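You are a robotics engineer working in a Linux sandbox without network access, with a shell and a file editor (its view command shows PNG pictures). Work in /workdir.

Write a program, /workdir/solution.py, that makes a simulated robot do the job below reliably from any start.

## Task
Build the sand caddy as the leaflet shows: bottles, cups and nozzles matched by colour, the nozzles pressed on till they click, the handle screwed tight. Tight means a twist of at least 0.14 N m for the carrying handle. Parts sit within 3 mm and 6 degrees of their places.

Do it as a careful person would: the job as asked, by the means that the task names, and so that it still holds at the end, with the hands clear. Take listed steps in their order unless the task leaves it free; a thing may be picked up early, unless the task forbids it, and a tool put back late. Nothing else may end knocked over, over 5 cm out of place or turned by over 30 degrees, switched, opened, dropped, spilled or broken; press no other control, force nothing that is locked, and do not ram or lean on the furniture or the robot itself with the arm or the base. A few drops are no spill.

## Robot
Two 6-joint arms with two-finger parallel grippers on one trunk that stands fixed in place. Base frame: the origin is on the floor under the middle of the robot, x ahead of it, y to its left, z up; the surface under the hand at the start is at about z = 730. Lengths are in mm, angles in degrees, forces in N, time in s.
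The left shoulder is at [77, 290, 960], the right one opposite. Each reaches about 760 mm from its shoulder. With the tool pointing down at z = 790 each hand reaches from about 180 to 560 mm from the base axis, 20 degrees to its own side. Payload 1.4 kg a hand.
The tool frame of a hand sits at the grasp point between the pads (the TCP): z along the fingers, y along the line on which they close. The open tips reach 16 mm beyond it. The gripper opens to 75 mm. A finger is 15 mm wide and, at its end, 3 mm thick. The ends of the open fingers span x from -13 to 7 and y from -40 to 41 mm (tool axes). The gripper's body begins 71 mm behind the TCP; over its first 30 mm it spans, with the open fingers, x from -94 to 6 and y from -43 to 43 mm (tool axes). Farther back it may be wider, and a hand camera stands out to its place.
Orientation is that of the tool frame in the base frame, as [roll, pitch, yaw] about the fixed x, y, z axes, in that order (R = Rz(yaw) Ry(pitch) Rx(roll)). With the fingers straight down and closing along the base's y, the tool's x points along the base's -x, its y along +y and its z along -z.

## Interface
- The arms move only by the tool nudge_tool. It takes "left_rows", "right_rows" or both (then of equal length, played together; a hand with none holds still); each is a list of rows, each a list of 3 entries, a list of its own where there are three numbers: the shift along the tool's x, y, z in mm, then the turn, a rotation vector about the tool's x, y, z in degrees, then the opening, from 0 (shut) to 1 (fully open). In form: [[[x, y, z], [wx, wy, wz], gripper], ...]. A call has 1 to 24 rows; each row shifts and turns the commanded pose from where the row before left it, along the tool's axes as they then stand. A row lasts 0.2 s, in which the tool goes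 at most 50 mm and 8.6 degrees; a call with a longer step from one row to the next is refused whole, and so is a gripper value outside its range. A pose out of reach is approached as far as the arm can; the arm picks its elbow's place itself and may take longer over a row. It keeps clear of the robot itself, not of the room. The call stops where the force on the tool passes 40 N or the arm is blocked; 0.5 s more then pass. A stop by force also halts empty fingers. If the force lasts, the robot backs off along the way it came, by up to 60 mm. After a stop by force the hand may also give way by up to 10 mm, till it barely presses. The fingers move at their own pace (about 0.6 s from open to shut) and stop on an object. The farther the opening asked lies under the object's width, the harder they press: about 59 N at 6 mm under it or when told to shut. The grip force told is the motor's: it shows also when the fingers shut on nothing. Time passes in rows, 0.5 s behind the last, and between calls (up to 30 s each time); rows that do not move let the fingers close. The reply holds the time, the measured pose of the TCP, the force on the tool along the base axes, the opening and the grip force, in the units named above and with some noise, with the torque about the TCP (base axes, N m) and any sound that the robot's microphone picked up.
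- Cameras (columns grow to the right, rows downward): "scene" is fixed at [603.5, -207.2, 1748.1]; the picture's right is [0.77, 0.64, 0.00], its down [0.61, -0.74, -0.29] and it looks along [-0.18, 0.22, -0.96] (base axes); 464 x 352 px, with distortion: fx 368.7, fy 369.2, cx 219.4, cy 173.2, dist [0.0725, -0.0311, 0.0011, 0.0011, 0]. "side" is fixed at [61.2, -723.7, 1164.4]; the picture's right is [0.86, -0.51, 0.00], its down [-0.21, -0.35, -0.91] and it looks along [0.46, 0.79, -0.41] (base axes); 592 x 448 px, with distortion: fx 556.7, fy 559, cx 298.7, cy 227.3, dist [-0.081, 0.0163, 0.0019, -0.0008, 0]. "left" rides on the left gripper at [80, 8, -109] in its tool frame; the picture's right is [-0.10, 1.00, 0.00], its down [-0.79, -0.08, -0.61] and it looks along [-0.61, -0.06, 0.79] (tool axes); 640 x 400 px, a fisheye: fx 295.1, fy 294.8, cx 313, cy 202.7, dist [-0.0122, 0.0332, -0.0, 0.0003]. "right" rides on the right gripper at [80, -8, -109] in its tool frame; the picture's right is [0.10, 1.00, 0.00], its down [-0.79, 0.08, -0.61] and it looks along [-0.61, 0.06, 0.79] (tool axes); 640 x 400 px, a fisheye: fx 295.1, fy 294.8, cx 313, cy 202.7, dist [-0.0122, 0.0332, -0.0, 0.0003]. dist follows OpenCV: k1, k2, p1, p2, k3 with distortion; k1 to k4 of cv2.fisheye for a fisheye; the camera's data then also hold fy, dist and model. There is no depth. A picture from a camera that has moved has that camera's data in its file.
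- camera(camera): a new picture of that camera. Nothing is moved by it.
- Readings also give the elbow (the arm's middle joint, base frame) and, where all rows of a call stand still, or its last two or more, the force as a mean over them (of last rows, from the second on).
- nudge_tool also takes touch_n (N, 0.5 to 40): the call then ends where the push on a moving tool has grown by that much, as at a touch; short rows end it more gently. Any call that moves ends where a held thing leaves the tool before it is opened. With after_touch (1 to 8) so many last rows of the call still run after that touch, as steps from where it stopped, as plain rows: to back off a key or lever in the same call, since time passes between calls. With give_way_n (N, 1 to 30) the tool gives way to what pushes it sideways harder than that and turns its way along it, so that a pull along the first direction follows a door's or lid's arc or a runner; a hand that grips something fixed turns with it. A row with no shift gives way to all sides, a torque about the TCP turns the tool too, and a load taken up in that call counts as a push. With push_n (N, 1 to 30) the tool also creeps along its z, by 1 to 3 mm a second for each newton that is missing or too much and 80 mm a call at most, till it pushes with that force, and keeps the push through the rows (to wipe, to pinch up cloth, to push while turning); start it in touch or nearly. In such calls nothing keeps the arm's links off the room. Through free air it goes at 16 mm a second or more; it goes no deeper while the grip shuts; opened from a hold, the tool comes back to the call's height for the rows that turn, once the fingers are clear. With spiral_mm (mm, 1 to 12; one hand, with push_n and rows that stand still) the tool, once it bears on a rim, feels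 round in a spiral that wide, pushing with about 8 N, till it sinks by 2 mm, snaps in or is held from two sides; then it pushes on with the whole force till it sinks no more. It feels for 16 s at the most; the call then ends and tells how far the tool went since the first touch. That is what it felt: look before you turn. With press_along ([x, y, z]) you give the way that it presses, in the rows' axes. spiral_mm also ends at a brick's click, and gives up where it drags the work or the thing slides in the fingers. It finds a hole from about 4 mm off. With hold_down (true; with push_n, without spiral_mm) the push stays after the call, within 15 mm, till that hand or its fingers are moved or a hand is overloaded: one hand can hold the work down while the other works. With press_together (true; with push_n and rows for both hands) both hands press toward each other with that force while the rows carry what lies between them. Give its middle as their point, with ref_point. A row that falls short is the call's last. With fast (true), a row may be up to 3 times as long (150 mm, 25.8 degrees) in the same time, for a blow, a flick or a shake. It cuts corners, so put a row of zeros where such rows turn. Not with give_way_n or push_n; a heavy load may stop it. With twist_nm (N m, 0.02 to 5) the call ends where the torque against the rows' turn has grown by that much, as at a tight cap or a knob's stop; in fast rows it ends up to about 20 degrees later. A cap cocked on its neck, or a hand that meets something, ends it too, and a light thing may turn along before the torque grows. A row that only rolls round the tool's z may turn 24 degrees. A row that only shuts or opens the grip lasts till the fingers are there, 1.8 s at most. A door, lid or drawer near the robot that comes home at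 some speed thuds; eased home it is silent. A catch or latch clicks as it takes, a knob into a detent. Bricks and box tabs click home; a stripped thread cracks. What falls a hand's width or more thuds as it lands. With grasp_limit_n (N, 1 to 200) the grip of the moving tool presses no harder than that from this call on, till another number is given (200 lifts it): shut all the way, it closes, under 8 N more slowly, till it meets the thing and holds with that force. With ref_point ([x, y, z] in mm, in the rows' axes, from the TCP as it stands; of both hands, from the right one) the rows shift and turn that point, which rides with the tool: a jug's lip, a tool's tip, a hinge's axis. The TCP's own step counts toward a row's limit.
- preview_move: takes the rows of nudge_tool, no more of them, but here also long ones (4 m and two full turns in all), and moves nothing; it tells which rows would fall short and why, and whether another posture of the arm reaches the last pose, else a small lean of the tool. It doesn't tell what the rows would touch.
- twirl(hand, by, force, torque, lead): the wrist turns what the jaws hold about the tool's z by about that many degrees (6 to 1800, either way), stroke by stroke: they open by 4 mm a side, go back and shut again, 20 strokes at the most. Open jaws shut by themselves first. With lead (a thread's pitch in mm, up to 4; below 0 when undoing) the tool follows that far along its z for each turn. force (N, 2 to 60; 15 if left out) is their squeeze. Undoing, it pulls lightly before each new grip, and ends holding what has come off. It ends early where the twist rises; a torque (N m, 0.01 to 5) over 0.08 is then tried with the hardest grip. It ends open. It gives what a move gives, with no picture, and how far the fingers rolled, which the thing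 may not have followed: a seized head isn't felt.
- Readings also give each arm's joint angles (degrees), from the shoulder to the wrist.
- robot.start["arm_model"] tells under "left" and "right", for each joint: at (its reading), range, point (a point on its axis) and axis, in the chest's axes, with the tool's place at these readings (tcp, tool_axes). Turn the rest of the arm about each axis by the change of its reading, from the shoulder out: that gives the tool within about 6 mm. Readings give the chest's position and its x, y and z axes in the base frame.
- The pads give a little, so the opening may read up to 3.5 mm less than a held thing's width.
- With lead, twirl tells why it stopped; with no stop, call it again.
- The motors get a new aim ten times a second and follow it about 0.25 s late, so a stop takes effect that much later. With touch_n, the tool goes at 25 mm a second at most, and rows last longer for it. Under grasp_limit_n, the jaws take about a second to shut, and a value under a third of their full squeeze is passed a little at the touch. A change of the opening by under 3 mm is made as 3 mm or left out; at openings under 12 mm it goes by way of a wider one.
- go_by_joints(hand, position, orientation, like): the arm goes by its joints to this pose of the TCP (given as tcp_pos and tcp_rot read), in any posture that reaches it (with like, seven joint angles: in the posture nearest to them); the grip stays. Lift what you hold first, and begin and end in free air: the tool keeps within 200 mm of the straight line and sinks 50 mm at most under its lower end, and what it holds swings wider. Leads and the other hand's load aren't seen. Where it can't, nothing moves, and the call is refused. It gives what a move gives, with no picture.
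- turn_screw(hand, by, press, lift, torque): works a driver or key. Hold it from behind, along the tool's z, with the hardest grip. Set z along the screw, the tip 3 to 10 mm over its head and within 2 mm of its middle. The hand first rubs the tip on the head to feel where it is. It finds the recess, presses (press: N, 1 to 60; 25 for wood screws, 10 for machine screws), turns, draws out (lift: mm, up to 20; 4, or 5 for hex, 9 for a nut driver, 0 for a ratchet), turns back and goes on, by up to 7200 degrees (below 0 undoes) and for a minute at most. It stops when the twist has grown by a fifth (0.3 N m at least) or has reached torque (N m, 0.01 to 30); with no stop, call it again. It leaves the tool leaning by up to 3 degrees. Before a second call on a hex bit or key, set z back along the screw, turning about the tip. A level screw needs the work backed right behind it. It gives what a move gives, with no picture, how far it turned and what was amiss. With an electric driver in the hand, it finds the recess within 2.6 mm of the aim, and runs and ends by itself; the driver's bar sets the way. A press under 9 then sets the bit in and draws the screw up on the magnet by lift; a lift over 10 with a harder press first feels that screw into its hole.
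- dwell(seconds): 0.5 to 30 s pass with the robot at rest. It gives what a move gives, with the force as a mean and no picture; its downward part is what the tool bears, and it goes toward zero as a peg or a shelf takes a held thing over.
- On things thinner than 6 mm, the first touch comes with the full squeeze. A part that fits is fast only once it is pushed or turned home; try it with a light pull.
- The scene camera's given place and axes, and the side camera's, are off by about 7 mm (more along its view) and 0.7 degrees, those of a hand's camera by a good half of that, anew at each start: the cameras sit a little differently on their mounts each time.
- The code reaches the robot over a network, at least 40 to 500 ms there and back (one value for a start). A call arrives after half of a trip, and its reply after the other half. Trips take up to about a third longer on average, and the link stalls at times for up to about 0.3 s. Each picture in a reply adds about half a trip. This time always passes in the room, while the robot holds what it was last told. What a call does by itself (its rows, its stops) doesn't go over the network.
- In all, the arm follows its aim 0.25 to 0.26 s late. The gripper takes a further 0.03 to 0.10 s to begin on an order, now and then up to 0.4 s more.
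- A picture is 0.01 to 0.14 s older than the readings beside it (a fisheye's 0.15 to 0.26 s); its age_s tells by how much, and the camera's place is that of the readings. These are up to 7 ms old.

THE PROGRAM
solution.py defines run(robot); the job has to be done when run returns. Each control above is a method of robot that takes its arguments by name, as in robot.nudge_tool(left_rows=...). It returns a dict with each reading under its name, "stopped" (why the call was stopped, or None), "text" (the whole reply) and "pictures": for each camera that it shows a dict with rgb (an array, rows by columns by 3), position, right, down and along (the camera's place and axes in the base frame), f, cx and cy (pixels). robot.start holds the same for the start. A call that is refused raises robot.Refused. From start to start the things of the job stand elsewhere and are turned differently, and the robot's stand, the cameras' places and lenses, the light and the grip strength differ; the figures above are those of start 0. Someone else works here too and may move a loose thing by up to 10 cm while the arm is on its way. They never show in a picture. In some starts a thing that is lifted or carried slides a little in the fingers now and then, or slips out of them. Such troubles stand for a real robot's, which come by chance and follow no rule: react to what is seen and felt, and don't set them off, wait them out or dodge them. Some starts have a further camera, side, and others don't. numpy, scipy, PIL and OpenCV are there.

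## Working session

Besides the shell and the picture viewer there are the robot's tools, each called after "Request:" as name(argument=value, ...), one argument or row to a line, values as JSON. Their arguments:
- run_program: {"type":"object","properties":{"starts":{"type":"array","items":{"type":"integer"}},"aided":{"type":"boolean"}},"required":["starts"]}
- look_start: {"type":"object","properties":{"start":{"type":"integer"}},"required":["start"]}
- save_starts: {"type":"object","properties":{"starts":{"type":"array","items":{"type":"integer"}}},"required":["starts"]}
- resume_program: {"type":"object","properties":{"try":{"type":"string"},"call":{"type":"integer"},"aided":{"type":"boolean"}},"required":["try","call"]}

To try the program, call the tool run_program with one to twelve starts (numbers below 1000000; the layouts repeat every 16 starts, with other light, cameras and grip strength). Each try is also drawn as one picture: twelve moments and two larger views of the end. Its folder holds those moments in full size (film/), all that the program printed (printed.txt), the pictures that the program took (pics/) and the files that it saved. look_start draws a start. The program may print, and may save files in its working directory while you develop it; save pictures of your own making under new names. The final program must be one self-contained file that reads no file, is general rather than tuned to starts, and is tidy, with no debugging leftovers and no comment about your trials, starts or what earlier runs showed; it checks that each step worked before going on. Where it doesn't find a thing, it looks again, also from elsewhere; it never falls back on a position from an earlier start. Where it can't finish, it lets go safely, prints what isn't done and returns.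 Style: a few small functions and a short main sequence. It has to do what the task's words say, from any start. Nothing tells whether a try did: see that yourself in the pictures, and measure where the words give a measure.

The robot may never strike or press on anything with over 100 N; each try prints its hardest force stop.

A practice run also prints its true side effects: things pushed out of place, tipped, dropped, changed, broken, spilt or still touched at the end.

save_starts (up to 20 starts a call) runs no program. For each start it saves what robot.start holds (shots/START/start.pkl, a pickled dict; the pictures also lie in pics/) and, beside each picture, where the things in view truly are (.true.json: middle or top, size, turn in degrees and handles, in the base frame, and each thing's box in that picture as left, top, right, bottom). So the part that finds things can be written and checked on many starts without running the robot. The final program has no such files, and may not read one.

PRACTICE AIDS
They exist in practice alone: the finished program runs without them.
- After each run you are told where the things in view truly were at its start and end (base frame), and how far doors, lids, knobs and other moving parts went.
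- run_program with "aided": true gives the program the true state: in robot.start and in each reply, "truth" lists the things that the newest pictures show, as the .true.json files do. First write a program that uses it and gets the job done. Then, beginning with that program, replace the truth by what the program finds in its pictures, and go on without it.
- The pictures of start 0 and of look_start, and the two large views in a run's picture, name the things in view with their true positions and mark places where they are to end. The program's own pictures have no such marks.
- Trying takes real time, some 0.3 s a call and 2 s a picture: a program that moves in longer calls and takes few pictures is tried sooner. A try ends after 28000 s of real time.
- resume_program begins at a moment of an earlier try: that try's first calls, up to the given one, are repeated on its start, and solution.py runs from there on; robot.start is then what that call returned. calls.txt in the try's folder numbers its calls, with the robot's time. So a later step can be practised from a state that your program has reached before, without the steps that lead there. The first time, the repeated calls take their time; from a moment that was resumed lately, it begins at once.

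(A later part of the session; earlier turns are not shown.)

```bash
cd /workdir && cat src/d_scene.py src/e_handling.py
```

```text
# ---------------------------------------------------------------- seeing where things are

# how far a thing may be from where it is thought to be: shifts along and turns about its own axes
STILL = (0, 0, 0, 0, 0, 0)
RESTING = (2, 2, 0.5, 0, 0, 0)
ROUGH = (12, 12, 2, 0, 0, 0)
SEATED = (0.5, 0.5, 0, 0, 0, 0)
HELD = (2, 0.4, 1, 0.4, 3, 0)
FOOT_RESTING = (1.5, 1.5, 0, 0, 0, 1)
FOOT_ROUGH = (12, 12, 0, 0, 0, 8)
NEAR, FAR = (6, 4, 2.5, 2), (16, 11, 7, 4, 2.5, 2)  # how many pixels an edge is sought from its border, round by round


class Sighting:
    """One picture fitted with the arm's errors and the places of some things ({thing: spread}) as unknowns."""

    def __init__(self, arm, picture, loose, reaches=NEAR):
        self.arm, self.loose = arm, {thing: np.flatnonzero(spread) for thing, spread in loose.items()}
        self.things = [thing for thing in arm.things if thing.place is not None]
        spreads = np.concatenate([np.array(spread, float)[self.loose[thing]] for thing, spread in loose.items()])
        mean = np.r_[arm.errors, 0 * spreads]
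        covariance = np.diag(np.r_[0 * arm.errors, spreads ** 2])
        covariance[:len(arm.errors), :len(arm.errors)] = arm.doubt
        mean[PASSING] = covariance[PASSING] = covariance[:, PASSING] = 0
        covariance[PASSING, PASSING] = np.diag(ERROR_SPREAD[PASSING] ** 2)

        def borders(x):
            scene = dict(zip(self.things, self.in_camera(x, self.things)))
            return [outline(picture, scene, thing) for thing in loose]

        self.x, self.covariance, counts = fit(picture, borders, lambda x: self.in_camera(x, loose), mean, covariance, reaches)
        self.shown = {thing: shown for thing, (shown, _) in zip(loose, counts)}
        self.match = {thing: matched / max(shown, 25) for thing, (shown, matched) in zip(loose, counts)}

    def places(self, x):
        places, first = {}, len(self.arm.errors)
        for thing, free in self.loose.items():
            move = np.zeros(6)
            move[free] = x[first:first + len(free)]
            middle = pose(at=UP * thing.height / 2)
            places[thing], first = thing.place @ middle @ step(move) @ inv(middle), first + len(free)
        return places

    def in_camera(self, x, things):
        hand, places = self.arm.true(self.arm.links, x[:len(self.arm.errors)]), self.places(x)

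        def where(thing):
            if not isinstance(thing, Thing):
                return hand if thing is self.arm else pose() if thing is None else thing.pose
            return where(thing.carrier) @ places.get(thing, thing.place)

        back = inv(hand @ self.arm.mount)
        return [back @ where(thing) for thing in things]

    def sees(self, thing):
        return self.match[thing] > {"bottle": 0.42, "handle": 0.45}.get(thing.kind, 0.55)

    def accept(self):
        count = len(self.arm.errors)
        for thing, place in self.places(self.x).items():
            if self.sees(thing):
                thing.place = place
        self.arm.errors, self.arm.doubt = self.x[:count], self.covariance[:count, :count]


def on_plane(arm, picture, pixel, height):
    """Where a pixel's ray meets a level plane; None if that is not on the table's reachable part."""
    camera = arm.pose @ arm.mount
    ray = camera[:3, :3] @ picture.ray(pixel)
    if ray[2] > -0.1:
        return None
    point = camera[:3, 3] + ray * (height - camera[2, 3]) / ray[2]
    return point if 150 < point[0] < 680 and norm(point - camera[:3, 3]) < 480 else None


def guess_foot(arm, picture):
    """The foot's pose from the patches of its cups' colours, or None."""
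    spots = {colour: [point[:2] for point in (on_plane(arm, picture, middle, TABLE + 24) for middle, _ in picture.blobs(colour)[:8])
                      if point is not None] for colour in COLOURS}
    cups = {colour: complex(*cup_place(colour)[:2, 3]) for colour in COLOURS}
    spots = [(cups[colour], complex(*spot)) for colour in COLOURS for spot in spots[colour]]
    best = []
    for cup_a, spot_a in spots:
        for cup_b, spot_b in spots:
            if cup_a != cup_b and abs(abs(spot_b - spot_a) / abs(cup_b - cup_a) - 1) < 0.2:
                turn = (spot_b - spot_a) / (cup_b - cup_a)
                agree = [(cup, spot) for cup, spot in spots if abs(spot_a + (cup - cup_a) * turn - spot) < 17]
                best = max(best, agree, key=lambda pairs: len({cup for cup, _ in pairs}))
    if len({cup for cup, _ in best}) < 4:
        return None
    cups, spots = np.array(best).T
    turn = np.angle(np.vdot(cups - cups.mean(), spots - spots.mean()))
    middle = spots.mean() - cups.mean() * np.exp(1j * turn)
    return pose((0, 0, np.degrees(turn)), (middle.real, middle.imag, TABLE))


def colour_patches(arm, picture, thing):
    """Poses in which a thing may stand, judged by the patches of its colour."""
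    points = [on_plane(arm, picture, middle, TABLE + 0.4 * thing.height) for middle, _ in picture.blobs(thing.paint)[:8]]
    return [pose(at=(*point[:2], TABLE + 3)) for point in points if point is not None]


def shaft_edges(arm, picture, handle):
    """Poses in which the handle may stand, judged by the contrast along both its sides."""
    back, profile = inv(arm.pose @ arm.mount), handle.surfaces[0][0].points
    heights = np.linspace(20, 145, 12)
    radii = np.interp(heights, profile[:, 1], profile[:, 0])[:, None]
    feet = np.array([(x, y, TABLE + 3) for x in range(200, 660, 4) for y in range(-600, 200, 3)], np.float32)
    middles = apply(back, feet[:, None] + heights[:, None] * UP)
    across = np.cross(middles, back[:3, 2])
    across /= norm(across, axis=2, keepdims=True)
    score = 1
    for side in (-1, 1):
        inner, outer = (picture.pixels(middles + side * (radii + by) * across) for by in (-2.5, 2.5))
        shown = picture.sample(inner, picture.clear) & picture.sample(outer, picture.clear)
        inner, outer = picture.sample(inner), picture.sample(outer)
        score = score * (np.minimum(norm(inner - outer, axis=2), 30) * likeness(inner, "wood") * shown).mean(1)
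    poses = []
    for _ in range(3):
        poses.append(pose(at=feet[score.argmax()]))
        score = score * (norm(feet - feet[score.argmax()], axis=1) > 25)
    return poses


def spot(arm, picture, thing):
    """Place a loose thing by a picture: where it was, or else anywhere. Tells whether it shows."""
    known = thing.place
    if known is not None:
        sighting = Sighting(arm, picture, {thing: RESTING}, FAR)
        if sighting.sees(thing):
            sighting.accept()
            return True
    others = [other for other in arm.things if other is not thing and other.place is not None]
    best, best_place = None, known
    for guess in (shaft_edges if thing.kind == "handle" else colour_patches)(arm, picture, thing):
        if all(norm((other.pose - guess)[:2, 3]) > other.radius for other in others):
            thing.put(guess)
            sighting = Sighting(arm, picture, {thing: ROUGH}, FAR)
            if sighting.sees(thing) and (best is None or sighting.match[thing] > best.match[thing]):
                best, best_place = sighting, guess
    thing.place = best_place
    if best:
        best.accept()
    return best is not None


# ---------------------------------------------------------------- moving among the things

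BLADE = np.linspace(FINGER, np.roll(FINGER, 1, axis=0), 4).reshape(-1, 3)
GRIP_HEIGHT = {"bottle": 58, "nozzle": 19.5, "handle": 146}  # where the grasp point goes, above the thing's bottom
LIFT = {"bottle": 90, "nozzle": 40, "handle": 25}  # how far a thing is lifted straight up


def clearance(arm, tool, opening, ignored=None):
    """How far the hand at a pose, with its load, stays from the other things."""
    blade = BLADE + [0, opening / 2, 0]
    points = [HAND_BULK, blade, blade * [1, -1, 1]]
    for load in arm.things:
        if load.carrier is arm:
            points.append(apply(load.place, block((-0.8 * load.radius,) * 2 + (0,), (0.8 * load.radius,) * 2 + (load.height,))))
    points, least = apply(tool, np.vstack(points)), np.inf
    for thing in arm.things:
        if thing.place is not None and thing.carrier is not arm and thing is not ignored:
            local = apply(inv(thing.pose), points)
            gaps = np.c_[norm(local[:, :2], axis=1) - thing.radius, np.maximum(local[:, 2] - thing.height, -local[:, 2])]
            least = min(least, (norm(np.maximum(gaps, 0), axis=1) + np.minimum(gaps.max(1), 0)).min())
    return least


def travel(arm, goal, floor=0):
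    """Go up, across and down to a pose, as low as the things on the way allow, but not under the floor."""
    start = arm.pose
    for height in np.arange(max(start[2, 3], goal[2, 3], floor), TABLE + 330, 15):
        ends = [arm.within_reach(shifted(end, UP * (height - end[2, 3]))) for end in (start, goal)]
        gaps = [clearance(arm, between(*ends, part), arm.opening) for part in np.linspace(0, 1, 25)]
        if min(gaps) >= min(20, gaps[0] - 2, gaps[-1] - 2) > 5:
            break
    if not arm.glide(*[end for end in ends if min(norm((end - other)[:3, 3]) for other in (start, goal)) > 3], goal, pace=40):
        raise Failure(f"the {arm.side} hand was stopped on its way: {arm.reply['stopped']}")


def view(arm, point, height, tilt=15, turn=0):
    """A hand pose at a height above the table from which the camera looks at a point just beyond the fingertips."""
    tool = pointing(arm.bearing(point) + turn, tilt, (*point[:2], TABLE + height))
    return arm.within_reach(shifted(tool, tool[:3, 0] * [1, 1, 0] * 0.35 * height))


def clearest(arm, options, opening, rise, ignored=None):
    """Of (cost, pose) options, the best one for coming down to from above: clear of things and within reach."""
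    def worth(option):
        cost, tool = option
        return min(18, *(clearance(arm, shifted(tool, UP * up), opening, ignored) for up in (0, 25, 50))) - cost

    for _, tool in sorted(options, key=worth, reverse=True):
        if arm.reaches(tool) and arm.reaches(shifted(tool, UP * rise)) and arm.may_go(tool):
            return tool
    raise Failure(f"the {arm.side} hand finds no way to {options[0][1][:3, 3].round()}")


def best_grasp(arm, thing):
    point = apply(thing.pose, UP * GRIP_HEIGHT[thing.kind])
    options = [(0.3 * abs(tilt - 12) + 0.05 * abs(turn), pointing(arm.bearing(point) + turn, tilt, point))
               for tilt in (-5, 3, 12, 18, 24, 30) for turn in range(-80, 81, 20)]
    return clearest(arm, options, 2 * thing.radius + 18, LIFT[thing.kind], thing)


def holding(thing, at, heading):
    """The hand pose that has the held thing upright with its bottom at a point."""
    hand = inv(thing.place)
    return pose((0, 0, heading - heading_of(hand)), at) @ hand


def search(arm, wanted):
    """Look over the arm's side of the table, from one place after another, till a thing is found."""
    left = 1 if arm.side == "left" else -1
    kinds = ("bottle",) if arm.side == "left" else ("nozzle", "handle")
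    loose = [thing for thing in arm.things if thing.kind in kinds and thing.carrier is None]
    for x, y in ((540, 310), (330, 330), (520, 130), (520, 480), (330, 100)):
        travel(arm, view(arm, (x, left * y), 225, tilt=5), TABLE + 225)
        picture = arm.picture()
        if wanted in [thing for thing in loose if spot(arm, picture, thing)]:
            return
    raise Failure(f"the {wanted.name} is nowhere to be seen")


def take(arm, thing):
    """Pick a thing up."""
    for _ in range(5):
        if thing.place is None:
            search(arm, thing)
        grasp, planned = best_grasp(arm, thing), thing.pose
        arm.grip = (2 * thing.radius + 18) / 75
        travel(arm, shifted(grasp, UP * (thing.height - GRIP_HEIGHT[thing.kind] + 32)))
        if not spot(arm, arm.picture(), thing):
            thing.place = None
        elif norm((thing.pose - planned)[:3, 3]) < 12:
            grasp = shifted(grasp, (thing.pose - planned)[:3, 3])
            arm.glide(grasp, pace=15)
            arm.settle(grasp, within=2.5)
            arm.set_opening(0)
            if abs(arm.opening - 2 * thing.radius) < 5:
                thing.put(pose((0, 0, heading_of(arm.pose)), thing.pose[:3, 3]), arm)
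                thing.place[1, 3] = 0
                return
            arm.set_opening(2 * thing.radius + 18)
    raise Failure(f"the {thing.name} could not be taken")
```

```bash
cd /workdir && cat exp3.py dev.py offline.py solution.py build.py edit.py; ls runs/010_start0 runs/010_start0/pics; cat runs/010_start0/calls.txt | head -150
```

```text
from dev import *
def calibrate(arm,foot):
    sg=1 if arm.side=='left' else -1
    arm.calibrate_mount()
    c=np.array([470,0,0]) if foot.place is None else foot.pose[:3,3]
    travel(arm,view(arm,c,230,10),TABLE+230)
    pic=arm.picture(); g=guess_foot(arm,pic)
    if foot.place is None: foot.put(g)
    else: arm.errors[BASE]=change(pose(at=-arm.base)@foot.pose@inv(g)@pose(at=arm.base))
    Sighting(arm,pic,{foot:STILL},FAR).accept()
    for height,tilt,turn in[(130,15,35),(90,30,0),(130,15,-35)]:
        travel(arm,view(arm,foot.pose[:3,3],height,tilt,turn)); arm.look({foot:STILL},FAR)
    log('errors',arm.errors)
def drag(arm,foot):
    c=foot.pose[:3,3]; arm.grip=36/75
    for tilt in (15,20,25,30,35):
        g=pointing(arm.bearing(c),tilt,c+UP*(COLLAR_TOP-2)); g=shifted(g,-g[:3,2]*12)
        if arm.reaches(shifted(g,UP*30)): break
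    travel(arm,shifted(g,UP*30)); arm.look({foot:FOOT_RESTING}); g=shifted(g,foot.pose[:3,3]-c)
    arm.glide(g,pace=12); arm.settle(g); arm.set_opening(0); state(arm,'gripped')
    g=arm.pose; c=foot.pose[:3,3].copy(); stud=apply(inv(g),c+UP*25)
    for target in([315,np.clip(c[1],-70,70)],):
        for k in range(10):
            here=apply(arm.pose,stud); way=np.r_[target,c[2]+25]-here
            if norm(way[:2])<8: break
            way*=min(1,60/norm(way)); goal=shifted(g,here+way-c-UP*25); path=[between(arm.pose,goal,p) for p in(.25,.5,.75,1)]
            lead=arm.command-arm.links; arm.send([arm.solve(p)+lead for p in path],rest=1); state(arm,'drag')
    arm.anchor(); state(arm,'relaxed'); foot.put(shifted(foot.pose,(apply(arm.pose,stud)-c)*[1,1,0])); arm.set_opening(36); arm.glide(shifted(arm.pose,UP*60))
    travel(arm,view(arm,foot.pose[:3,3],130)); pic=arm.picture(); foot.put(guess_foot(arm,pic)); Sighting(arm,pic,{foot:FOOT_ROUGH},FAR).accept(); log(foot.pose[:3,3],arm.robot.true(foot))
    travel(arm,view(arm,foot.pose[:3,3],90,10,30)); arm.look({foot:FOOT_RESTING})
def park(arm):
    sg=1 if arm.side=='left' else -1
    travel(arm,pointing(0,10,(300,sg*330,TABLE+240)),TABLE+240)
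def survey(arm,things):
    sg=1 if arm.side=='left' else -1
    for c,h in(((480,sg*300),230),((280,sg*330),230)):
        if all(t.place is not None for t in things): break
        travel(arm,view(arm,np.array(c),h,5),TABLE+230); pic=arm.picture()
        for t in things: log(t.name,spot(arm,pic,t),t.place is not None and t.place[:3,3],arm.robot.true(t))
def run(robot):
    robot=Spy(robot); foot=make_foot(); bottles=[make_bottle(c) for c in COLOURS]; nozzles=[make_nozzle(c) for c in COLOURS]; handle=make_handle()
    things=[foot,*bottles,*nozzles,handle]
    L=Arm(robot,'left',things); R=Arm(robot,'right',things); ARMS[:]=[L,R]
    L.anchor(); R.anchor(); park(R); calibrate(L,foot); drag(L,foot); park(L)
    calibrate(R,foot); search(R,handle); park(R); search(L,bottles[4])
    save([L,R],'ready')
    for b in [bottles[4],bottles[0],bottles[3],bottles[2],bottles[1]]:
        insert(L,b,foot)
    park(L); save([L,R],'bottles')
def insert(arm,b,foot):
    take(arm,b); state(arm,'took '+b.name); log('   in hand',change(b.place))
    seat=lambda: (foot.pose@cup_place(b.colour))[:3,3]
    rim=CUP_RIM-CUP_FLOOR
    h0=arm.bearing(seat()); goal=clearest(arm,[(0.05*abs(t),holding(b,seat(),h0+t)) for t in range(-100,101,20)],52,100,foot); head=heading_of(goal)
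    travel(arm,holding(b,seat()+UP*(rim+12),head))
    arm.look({b:HELD,foot:FOOT_RESTING}); log('   in hand',change(b.place))
    def rep(tag): log(tag,'off',b.pose[:3,3]-seat(),'lean',round(lean_of(b.pose),1),'F',arm.force,'lead',arm.command-arm.motors)
    rep('hover'); save(ARMS,'hover_'+b.colour)
    for k in range(5):
        arm.glide(holding(b,seat()+UP*(rim+4),head),pace=4,rest=1); arm.settle(holding(b,seat()+UP*(rim+3),head),b.place[:3,3],1.2); rep('near')
        arm.glide(holding(b,seat()+UP*(rim-6),head),pace=3); rep('down')
        if (b.pose[:3,3]-seat())[2]<rim-3: break
        arm.look({b:HELD,foot:FOOT_RESTING}); rep('looked')
    arm.glide(holding(b,seat()-UP*2,head),pace=5); rep('seated')
    arm.set_opening(52); b.put(foot.pose@cup_place(b.colour),foot)
    arm.glide(shifted(arm.pose,UP*55)); arm.look({b:(1,1,2,2,2,0),foot:FOOT_RESTING}); log('placed',change(inv(cup_place(b.colour))@b.place),arm.robot.true(b),arm.robot.true(foot))
    b.place=cup_place(b.colour)
ARMS=[]
"""Development hooks: logs every call, keeps the truth, draws the fits."""
import numpy as np, pickle, cv2, os, time, core
from core import *
np.set_printoptions(precision=2,suppress=True,linewidth=220)
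LOG=open('dev.txt','a',buffering=1)
def log(*a): print(*a,file=LOG)
class Spy:
    def __init__(s,robot): s.r=robot; s.start=robot.start; s.Refused=robot.Refused; s.truth={}; s.n=0; s.note(robot.start); s.t=robot.start.get('t',0); s.pic=None
    def note(s,r):
        for t in r.get('truth') or []: s.truth[t['name']]=t
    def __getattr__(s,name):
        def call(**kw):
            r=getattr(s.r,name)(**kw); s.note(r); s.n+=1; s.t=r.get('t',s.t)
            if name=='camera': s.pic=r['pictures']; return r
            extra=[l for l in r['text'].split('\n') if not l.startswith(('t:','left_','right_','chest','left joints allow','right joints allow'))]
            if extra or r['stopped']: log('   !!',s.n,name,r['stopped'],extra)
            return r
        return call
    def true(s,thing):
        n={'foot':'caddy foot','handle':'carrying handle'}.get(thing.name,thing.name.replace('bottle','sand bottle')); t=s.truth.get(n)
        return t and (t['centre'],t['yaw'],t['tilt'],t['foot_top_z'])
_init=Sighting.__init__; count=[0]; DRAW=[True]
def init(self,arm,picture,loose,reaches=NEAR):
    t0=time.process_time(); _init(self,arm,picture,loose,reaches); count[0]+=1
    mv=self.x[27:]
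    log(f'   fit {count[0]} call {getattr(arm.robot,"n",0)}',' '.join(f'{t.name}:{self.match[t]:.2f}/{self.shown[t]}' for t in loose),'moved',mv if len(mv)<16 else '','pass',self.x[PASSING][:3],f'{time.process_time()-t0:.1f}s')
    if DRAW[0]:
        im=cv2.resize(np.clip(picture.rgb,0,255).astype(np.uint8)[...,::-1],None,fx=2,fy=2,interpolation=cv2.INTER_CUBIC)
        scene=dict(zip(self.things,self.in_camera(self.x,self.things)))
        for t in loose:
            p,n,pa=outline(picture,scene,t)
            if not len(p): continue
            uv=picture.pixels(apply(scene[t],p)); off,w=picture.edges(uv,n,pa,2)
            for u,o,ww in zip(uv,off,w): cv2.circle(im,tuple(((u+.5)*2-.5).round().astype(int).tolist()),1,(255,255,255) if ww>0 and abs(o)<1.1 else (0,0,255),-1)
        os.makedirs('fit',exist_ok=True); cv2.imwrite(f'fit/{count[0]:03d}.jpg',im,[cv2.IMWRITE_JPEG_QUALITY,85])
Sighting.__init__=init
def state(arm,tag=''):
    p=arm.pose; log(f'{tag} call {arm.robot.n} t={arm.robot.t} {arm.side} at',p[:3,3],'head',round(heading_of(p),1),'tilt',round(180-lean_of(p),1),'lead',arm.command-arm.motors,'F',arm.force,'T',arm.torque,'open',arm.opening,arm.squeeze)
_glide=Arm.glide
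def glide(self,*goals,**kw):
    r=_glide(self,*goals,**kw); log('   glide call',self.robot.n,'t',self.robot.t,'to',goals[-1][:3,3],'miss',self.pose[:3,3]-goals[-1][:3,3],'dq',self.links-self.solve(goals[-1])); return r
Arm.glide=glide
_picture=Arm.picture
def picture(self):
    p=_picture(self); robot=self.robot; os.makedirs('obs',exist_ok=True); others=[t.carrier for t in self.things if isinstance(t.carrier,Arm)]
    for a in [self,*others]: a.robot=None
    reply,self.reply=self.reply,None
    pickle.dump((self,{k:v for k,v in robot.pic[self.side].items() if k!='rgb'},dict(robot.truth)),open(f'obs/{robot.n:03d}.pkl','wb'))
    self.reply=reply
    for a in [self,*others]: a.robot=robot
    return p
Arm.picture=picture
def save(arms,tag):
    robot=arms[0].robot
    for a in arms: a.robot=None
    pickle.dump((robot.n,arms),open(f'{tag}.pkl','wb'))
    for a in arms: a.robot=robot
    log('SAVED',tag,'call',robot.n,'t',robot.t)
def load(robot,path):
    robot.n,arms=pickle.load(open('/workdir/runs/'+path+'.pkl','rb'))
    for a in arms: a.robot=robot
    return arms
import pickle,types,json,glob
from core import *
np.set_printoptions(precision=2,suppress=True,linewidth=220)
def truth(s):
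    T={}
    for f in glob.glob(f'shots/{s}/pics/*.true.json'):
        d=json.load(open(f)); d=d if isinstance(d,list) else d.get('things',d)
        for t in d: T[t['name']]=t
    return T
def setup(s,side):
    st=pickle.load(open(f'shots/{s}/start.pkl','rb')); T=truth(s)
    foot=make_foot(); B=[make_bottle(c) for c in COLOURS]; N=[make_nozzle(c) for c in COLOURS]; H=make_handle()
    A=Arm(types.SimpleNamespace(start=st),side,[foot,*B,*N,H]); A.calibrate_mount()
    p=Picture(st['pictures'][side]); p.hide_gripper(inv(A.mount),A.opening)
    foot.put(pose((0,0,T['caddy foot']['yaw']-90),(*T['caddy foot']['centre'][:2],730)))
    g=guess_foot(A,p); A.errors[BASE]=change(pose(at=-A.base)@foot.pose@inv(g)@pose(at=A.base))
    Sighting(A,p,{foot:STILL},FAR).accept()
    tp={}
    for t in B+N+[H]:
        d=T.get({'handle':'carrying handle'}.get(t.name,t.name.replace('bottle','sand bottle')))
        if d: tp[t]=pose(at=(*d['centre'][:2],d['foot_top_z'][0]))
    return A,p,foot,B,N,H,tp
def from_run(run,ckpt,call,side,opening=52):
    n,arms=pickle.load(open(f'runs/{run}/{ckpt}.pkl','rb')); A=arms[side=='right']
    st=pickle.load(open('shots/0/start.pkl','rb')); A0=Arm(types.SimpleNamespace(start=st),side,[])
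    d=json.load(open(f'runs/{run}/pics/{call:03d}_{side}.json')); d['rgb']=cv2.imread(f'runs/{run}/pics/{call:03d}_{side}.png')[...,::-1]
    cam=pose(Rotation.from_matrix(np.transpose([d['right'],d['down'],d['along']])).as_matrix(),d['position'])
    A.links=A.motors=A.solve(cam@inv(A0.mount),None,lambda a:A.chain(a)[0]); A.opening=opening
    p=Picture(d); p.hide_gripper(inv(A.mount),opening); return A,p
def draw(S,picture,things,size=None):
    im=cv2.resize(np.clip(picture.rgb,0,255).astype(np.uint8)[...,::-1],None,fx=3,fy=3,interpolation=cv2.INTER_CUBIC)
    scene=dict(zip(S.things,S.in_camera(S.x,S.things)))
    for t in things:
        p,n,pa=outline(picture,scene,t)
        if not len(p): continue
        uv=picture.pixels(apply(scene[t],p)); off,w=picture.edges(uv,n,pa,2)
        for u,o,ww in zip(uv,off,w): cv2.circle(im,tuple(((u+.5)*3-.5).round().astype(int).tolist()),1,(255,255,255) if ww>0 and abs(o)<1.1 else (0,0,255),-1)
    if size:
        u=picture.pixels(apply(scene[things[0]],UP*things[0].height/2))*3; im=cv2.getRectSubPix(im,(size,size),tuple(u.tolist()))
        cv2.putText(im,f'{S.match[things[0]]:.2f}',(3,18),0,.6,(255,0,255),2)
    return im
import sys; sys.path.insert(0,'/workdir')
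from exp3 import run
import glob,sys
open('core.py','w').write(''.join(open(f).read() for f in sorted(glob.glob('src/*.py'))).rstrip()+'\n')
def sub(p,*pairs):
    p='src/'+p if '/' not in p and not p.startswith('exp') and p!='dev.py' else p
    s=open(p).read()
    for a,b in pairs:
        assert a in s,(p,a); s=s.replace(a,b)
    open(p,'w').write(s)
def cut(p,a,b,new):
    p='src/'+p if not p.startswith('exp') else p; s=open(p).read(); i=s.index(a); j=s.index(b,i) if b else len(s)
    open(p,'w').write(s[:i]+new+s[j:])
runs/010_start0:
calls.txt
dev.txt
film
film.png
fit
hover_purple.pkl
hover_red.pkl
pics
printed.txt
ready.pkl
solution.py

runs/010_start0/pics:
000_left.json
000_left.png
000_right.json
000_right.png
000_scene.json
000_scene.png
000_side.json
000_side.png
006_left.json
006_left.png
008_left.json
008_left.png
011_left.json
011_left.png
013_left.json
013_left.png
016_left.json
016_left.png
030_left.json
030_left.png
033_left.json
033_left.png
037_right.json
037_right.png
039_right.json
039_right.png
042_right.json
042_right.png
044_right.json
044_right.png
047_right.json
047_right.png
051_left.json
051_left.png
054_left.json
054_left.png
063_left.json
063_left.png
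071_left.json
071_left.png
079_left.json
079_left.png
083_left.json
083_left.png
089_left.json
089_left.png
101_left.json
101_left.png
104_left.json
104_left.png
106_left.json
106_left.png
108_left.json
108_left.png
111_left.json
111_left.png
113_left.json
113_left.png
1 0.8 s go_by_joints
2 1.6 s go_by_joints
3 3.5 s nudge_tool
4 6.0 s nudge_tool
5 6.0 s camera
6 9.2 s nudge_tool
7 9.3 s camera
8 12.1 s nudge_tool
9 12.2 s camera
10 15.0 s nudge_tool
11 15.0 s camera
12 17.8 s nudge_tool
13 17.9 s camera
14 19.6 s nudge_tool
15 20.8 s nudge_tool
16 22.4 s nudge_tool
17 24.0 s nudge_tool
18 25.6 s nudge_tool
19 27.1 s nudge_tool
20 28.7 s nudge_tool
21 29.5 s go_by_joints
22 30.7 s nudge_tool
23 32.1 s nudge_tool
24 33.9 s nudge_tool
25 33.9 s camera
26 36.4 s nudge_tool
27 36.5 s camera
28 40.2 s nudge_tool
29 43.0 s nudge_tool
30 43.1 s camera
31 46.2 s nudge_tool
32 46.3 s camera
33 49.1 s nudge_tool
34 49.1 s camera
35 51.9 s nudge_tool
36 52.0 s camera
37 55.8 s nudge_tool
38 55.8 s camera
39 59.0 s nudge_tool
40 61.2 s nudge_tool
41 61.3 s camera
42 62.3 s preview_move
43 64.3 s nudge_tool
44 64.5 s camera
45 66.4 s nudge_tool
46 67.4 s nudge_tool
47 68.3 s nudge_tool
48 70.0 s nudge_tool
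49 70.1 s preview_move
50 73.3 s nudge_tool
51 73.4 s camera
52 75.0 s nudge_tool
53 76.0 s nudge_tool
54 77.0 s nudge_tool
55 77.9 s nudge_tool
56 78.9 s nudge_tool
57 80.5 s nudge_tool
58 80.5 s camera
59 81.7 s nudge_tool
60 82.7 s nudge_tool
61 84.2 s nudge_tool
62 85.8 s nudge_tool
63 87.4 s nudge_tool
64 88.8 s nudge_tool
65 88.9 s camera
66 89.3 s preview_move
67 92.3 s nudge_tool
68 92.3 s camera
69 94.2 s nudge_tool
70 95.9 s nudge_tool
71 96.0 s preview_move
72 99.0 s nudge_tool
73 99.1 s camera
74 100.4 s nudge_tool
75 101.4 s nudge_tool
76 102.4 s nudge_tool
77 103.3 s nudge_tool
78 104.3 s nudge_tool
79 105.9 s nudge_tool
80 107.5 s nudge_tool
81 109.1 s nudge_tool
82 110.5 s nudge_tool
83 110.5 s camera
84 114.2 s nudge_tool
85 114.3 s camera
86 116.7 s nudge_tool
87 116.7 s camera
88 119.4 s nudge_tool
89 119.5 s camera
90 122.3 s nudge_tool
91 122.4 s camera
92 125.4 s nudge_tool
93 125.5 s camera
```

```bash
cd /workdir && cat mont.py; python3 mont.py runs/010_start0/pics/{051,054,063,079,104,106}_left.png -c 2 -s 1.25 -o pics/m.png; cat runs/010_start0/dev.txt | tail -60
```

```text
import sys
from PIL import Image, ImageDraw
def mont(out,files,cols=2,scale=1.0,crop=None):
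    ims=[Image.open(f).convert('RGB') for f in files]
    if crop: ims=[i.crop(crop) for i in ims]
    ims=[i.resize((int(i.width*scale),int(i.height*scale)),Image.LANCZOS) for i in ims]
    w=max(i.width for i in ims);h=max(i.height for i in ims)
    M=Image.new('RGB',(w*cols,h*((len(ims)+cols-1)//cols)))
    for k,(im,f) in enumerate(zip(ims,files)):
        ImageDraw.Draw(im).text((3,3),f.split('/')[-1][:-4],fill=(255,0,255))
        M.paste(im,((k%cols)*w,(k//cols)*h))
    M.save(out)
if __name__=='__main__':
    import argparse
    a=argparse.ArgumentParser();a.add_argument('files',nargs='+');a.add_argument('-o',default='pics/m.png');a.add_argument('-c',type=int,default=2);a.add_argument('-s',type=float,default=1);a.add_argument('-r',default=None)
    a=a.parse_args(); mont(a.o,a.files,a.c,a.s,tuple(map(int,a.r.split(','))) if a.r else None)
   glide call 53 t 76.0 to [288.69 -15.6  822.16] miss [ 1.05 -2.09 -0.13] dq [ 0.07  0.14 -0.17 -0.36  0.05  0.05]
   glide call 54 t 77.0 to [288.69 -15.6  822.16] miss [-0.88  1.29 -2.31] dq [ 0.03  0.12  0.41 -0.32  0.06  0.05]
   glide call 55 t 77.9 to [288.69 -15.6  822.16] miss [-0.94  2.34 -1.07] dq [-0.06  0.05  0.18  0.27  0.06  0.05]
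   glide call 56 t 78.9 to [288.69 -15.6  822.16] miss [-0.06  1.29 -0.6 ] dq [-0.06  0.1  -0.01  0.22  0.06 -0.13]
near off [-0.16  1.6  19.81] lean 0.3 F [-0.6  0.  -1.4] lead [-0.25 -0.57 -0.63 -0.28 -0.17 -0.43]
   glide call 57 t 80.5 to [288.69 -15.6  813.16] miss [ 1.65 -1.18  6.57] dq [-0.07 -0.76 -0.51  0.78  0.06 -0.14]
down off [ 2.   -1.54 17.97] lean 0.5 F [-0.6 -0.1  5.6] lead [-0.18  1.18  0.76 -1.27 -0.19 -0.19]
   fit 32 call 58 purple bottle:0.60/75 foot:0.91/567 moved [-0.26  0.24  0.35  0.17 -0.09 -0.11 -0.22  0.05] pass [-0.03  0.02 -0.1 ] 0.1s
looked off [ 2.5  -1.25 18.77] lean 0.7 F [-0.6 -0.1  5.6] lead [-0.18  1.18  0.76 -1.27 -0.19 -0.19]
   glide call 59 t 81.7 to [288.49 -15.97 822.81] miss [ 1.62 -0.47 -2.14] dq [-0.03  0.37 -0.02 -0.48  0.25 -0.15]
   glide call 60 t 82.7 to [288.49 -15.97 821.81] miss [-0.12  0.2  -1.09] dq [-0.04  0.21 -0.04  0.   -0.11 -0.15]
near off [-0.27  0.3  19.31] lean 0.2 F [ 0.5 -0.1 -1.4] lead [-0.02 -0.13  0.18  0.67 -0.37  0.23]
   glide call 61 t 84.2 to [288.49 -15.97 812.81] miss [-0.93  1.21 -2.31] dq [-0.04  0.11  0.44 -0.39 -0.11  0.07]
down off [-1.13  1.27  9.09] lean 0.2 F [ 0.3 -1.3 -0.3] lead [-0.1   0.39  0.07 -0.02 -0.27  0.18]
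   glide call 62 t 85.8 to [288.49 -15.97 799.41] miss [-0.99  0.9   3.25] dq [-0.02 -0.51 -0.05  0.72 -0.09  0.15]
seated off [-1.18  0.96  1.25] lean 0.2 F [-0.2  0.3  4.5] lead [-0.11  1.27  0.46 -1.2  -0.07 -0.03]
   glide call 64 t 88.8 to [287.53 -15.1  858.14] miss [-0.12 -0.48  1.05] dq [ 0.05 -0.26  0.12 -0.15  0.01  0.05]
   fit 33 call 65 purple bottle:0.31/42 foot:0.89/464 moved [-0.41 -0.4  -0.91  0.79 -0.75  0.41 -0.7  -0.07] pass [0.1  0.09 0.35] 0.1s
placed [ 0. -0.  0.  0.  0.  0.] ([281.0, -1.0, 782.0], -114.0, 0, [744.0, 821.0]) ([322.0, 38.0, 747.0], 27.0, 0, [730.0, 764.0])
   !! 66 preview_move None ['every row is in reach']
   glide call 67 t 92.3 to [561.4  212.84 841.63] miss [-2.85  2.43 -3.94] dq [-0.27 -0.4   1.63 -0.92 -0.1   0.02]
   fit 34 call 68 red bottle:0.50/102 moved [ 0.95 -2.78  0.04] pass [0.06 0.16 0.01] 0.1s
   glide call 69 t 94.2 to [562.35 210.06 790.67] miss [-1.9   1.38 -0.55] dq [-0.19 -0.48  1.05 -0.53 -0.17  0.12]
took red bottle call 70 t=95.9 left at [560.13 211.29 789.44] head -9.6 tilt 11.8 lead [ 0.12  1.09 -0.19 -0.18  0.25  0.23] F [0.9 0.3 3.2] T [-0.03  0.    0.02] open 32.7 58.9
   in hand [   9.24    0.     56.07   -0.01 -168.23   -0.06]
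   !! 71 preview_move None ['every row is in reach']
   glide call 72 t 99.0 to [350.6  -24.69 830.17] miss [-3.23 -0.44 -3.36] dq [ 0.3   0.07  0.71 -0.62 -0.15  0.17]
   fit 35 call 73 red bottle:0.55/76 foot:0.76/356 moved [ 0.44  0.17  0.15  0.32  0.18 -0.32  1.9   0.07] pass [ 0.1  -0.21  0.39] 0.1s
   in hand [   8.89    0.38   55.99    0.04 -168.05    0.41]
hover off [-4.96 -1.99 25.71] lean 0.3 F [-0.6  0.9 -1.1] lead [-0.03  0.11 -1.11  0.61  0.43  0.19]
SAVED hover_red call 73 t 99.0
   glide call 74 t 100.4 to [351.85 -23.21 822.02] miss [ 1.1  -2.36  2.43] dq [ 0.11 -0.14 -0.36 -0.01  0.12  0.3 ]
   glide call 75 t 101.4 to [351.85 -23.21 821.02] miss [-1.63  1.28 -2.2 ] dq [ 0.11  0.05  0.46 -0.21  0.12 -0.08]
   glide call 76 t 102.4 to [351.85 -23.21 821.02] miss [-1.57  1.33 -2.29] dq [ 0.1   0.06  0.47 -0.23  0.12 -0.1 ]
   glide call 77 t 103.3 to [351.85 -23.21 821.02] miss [-0.25  1.42 -1.61] dq [-0.12  0.07  0.28 -0.15 -0.06 -0.1 ]
   glide call 78 t 104.3 to [351.85 -23.21 821.02] miss [ 0.79  0.22 -0.25] dq [-0.12  0.1  -0.1   0.   -0.06 -0.1 ]
near off [ 0.77  0.2  20.15] lean 0.0 F [-0.9  0.2 -1.1] lead [-0.07  0.07 -0.77  0.48 -0.15  0.14]
   glide call 79 t 105.9 to [351.85 -23.21 812.02] miss [-0.45  0.92 -0.51] dq [-0.12 -0.23  0.53 -0.4  -0.2   0.06]
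down off [-0.53  0.71 10.9 ] lean 0.2 F [-0.5  0.  -0.2] lead [-0.07  0.79 -0.27 -0.01  0.12  0.07]
   glide call 80 t 107.5 to [351.85 -23.21 798.62] miss [-0.87  0.31  0.99] dq [-0.01 -0.27  0.21  0.04 -0.17  0.05]
seated off [-1.    0.18 -1.01] lean 0.2 F [0.9 0.1 2.9] lead [-0.03  1.07  0.01 -0.52  0.25  0.01]
   glide call 82 t 110.5 to [351.   -22.94 855.  ] miss [-0.45  0.25  0.64] dq [ 0.05 -0.31  0.35 -0.22  0.07  0.03]
   fit 36 call 83 red bottle:0.51/47 foot:0.79/268 moved [-0.61  0.69 -0.85 -0.14 -0.7   0.75 -1.6  -0.34] pass [0.1  0.2  0.34] 0.1s
placed [-0.14  0.6  -0.84 -0.14 -0.7  -0.  ] ([347.0, -11.0, 782.0], -179.0, 0, [744.0, 821.0]) ([322.0, 38.0, 747.0], 27.0, 0, [730.0, 764.0])
   glide call 84 t 114.2 to [461.57 308.34 955.  ] miss [-0.81  0.79  1.73] dq [-0.07 -0.29  0.05  0.14  0.11 -0.05]
   fit 37 call 85 yellow bottle:0.60/62 moved [-0.34 -0.48 -0.04] pass [-0.02  0.03 -0.02] 0.1s
   fit 38 call 85 green bottle:0.61/62 moved [ 0.06 -0.24 -0.02] pass [ 0.    0.02 -0.02] 0.1s
   glide call 86 t 116.7 to [252.03 321.29 955.  ] miss [-0.64  0.74  0.24] dq [ 0.   -0.24  0.11  0.01  0.28 -0.02]
   fit 39 call 87 yellow bottle:0.66/56 moved [-0.17  0.01 -0.04] pass [-0.01 -0.   -0.03] 0.1s
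   fit 40 call 87 green bottle:0.73/56 moved [-0.19 -0.17 -0.06] pass [-0.01  0.01 -0.04] 0.1s
   fit 41 call 87 blue bottle:0.17/64 moved [ 9.36 -3.69  0.1 ] pass [0.01 0.01 0.  ] 0.1s
   glide call 88 t 119.4 to [446.41 157.19 955.  ] miss [ 0.64  0.99 -0.46] dq [-0.1  -0.04  0.16 -0.21  0.11 -0.16]
   fit 42 call 89 yellow bottle:0.70/54 moved [1.28 0.03 0.03] pass [ 0.05 -0.03  0.02] 0.1s
   fit 43 call 89 green bottle:0.63/60 moved [ 1.1  -0.44  0.  ] pass [ 0.05  0.   -0.  ] 0.1s
   glide call 90 t 122.3 to [446.96 451.38 955.  ] miss [ 0.81  2.51 -0.07] dq [-0.28  0.09 -0.16 -0.26 -0.09 -0.39]
   fit 44 call 91 yellow bottle:0.55/62 moved [-0.12  0.14 -0.  ] pass [-0.   -0.01 -0.  ] 0.1s
   fit 45 call 91 green bottle:0.65/60 moved [-0.07  0.52 -0.02] pass [ 0.   -0.03 -0.01] 0.1s
   glide call 92 t 125.4 to [266.97 146.7  955.  ] miss [-2.7  -0.35 -0.27] dq [ 0.09 -0.68  0.68 -0.28 -0.52  0.07]
   fit 46 call 93 yellow bottle:0.72/58 moved [0.9  1.31 0.11] pass [ 0.   -0.1   0.07] 0.1s
   fit 47 call 93 green bottle:0.71/58 moved [1.1  0.78 0.07] pass [ 0.02 -0.08  0.04] 0.1s
```

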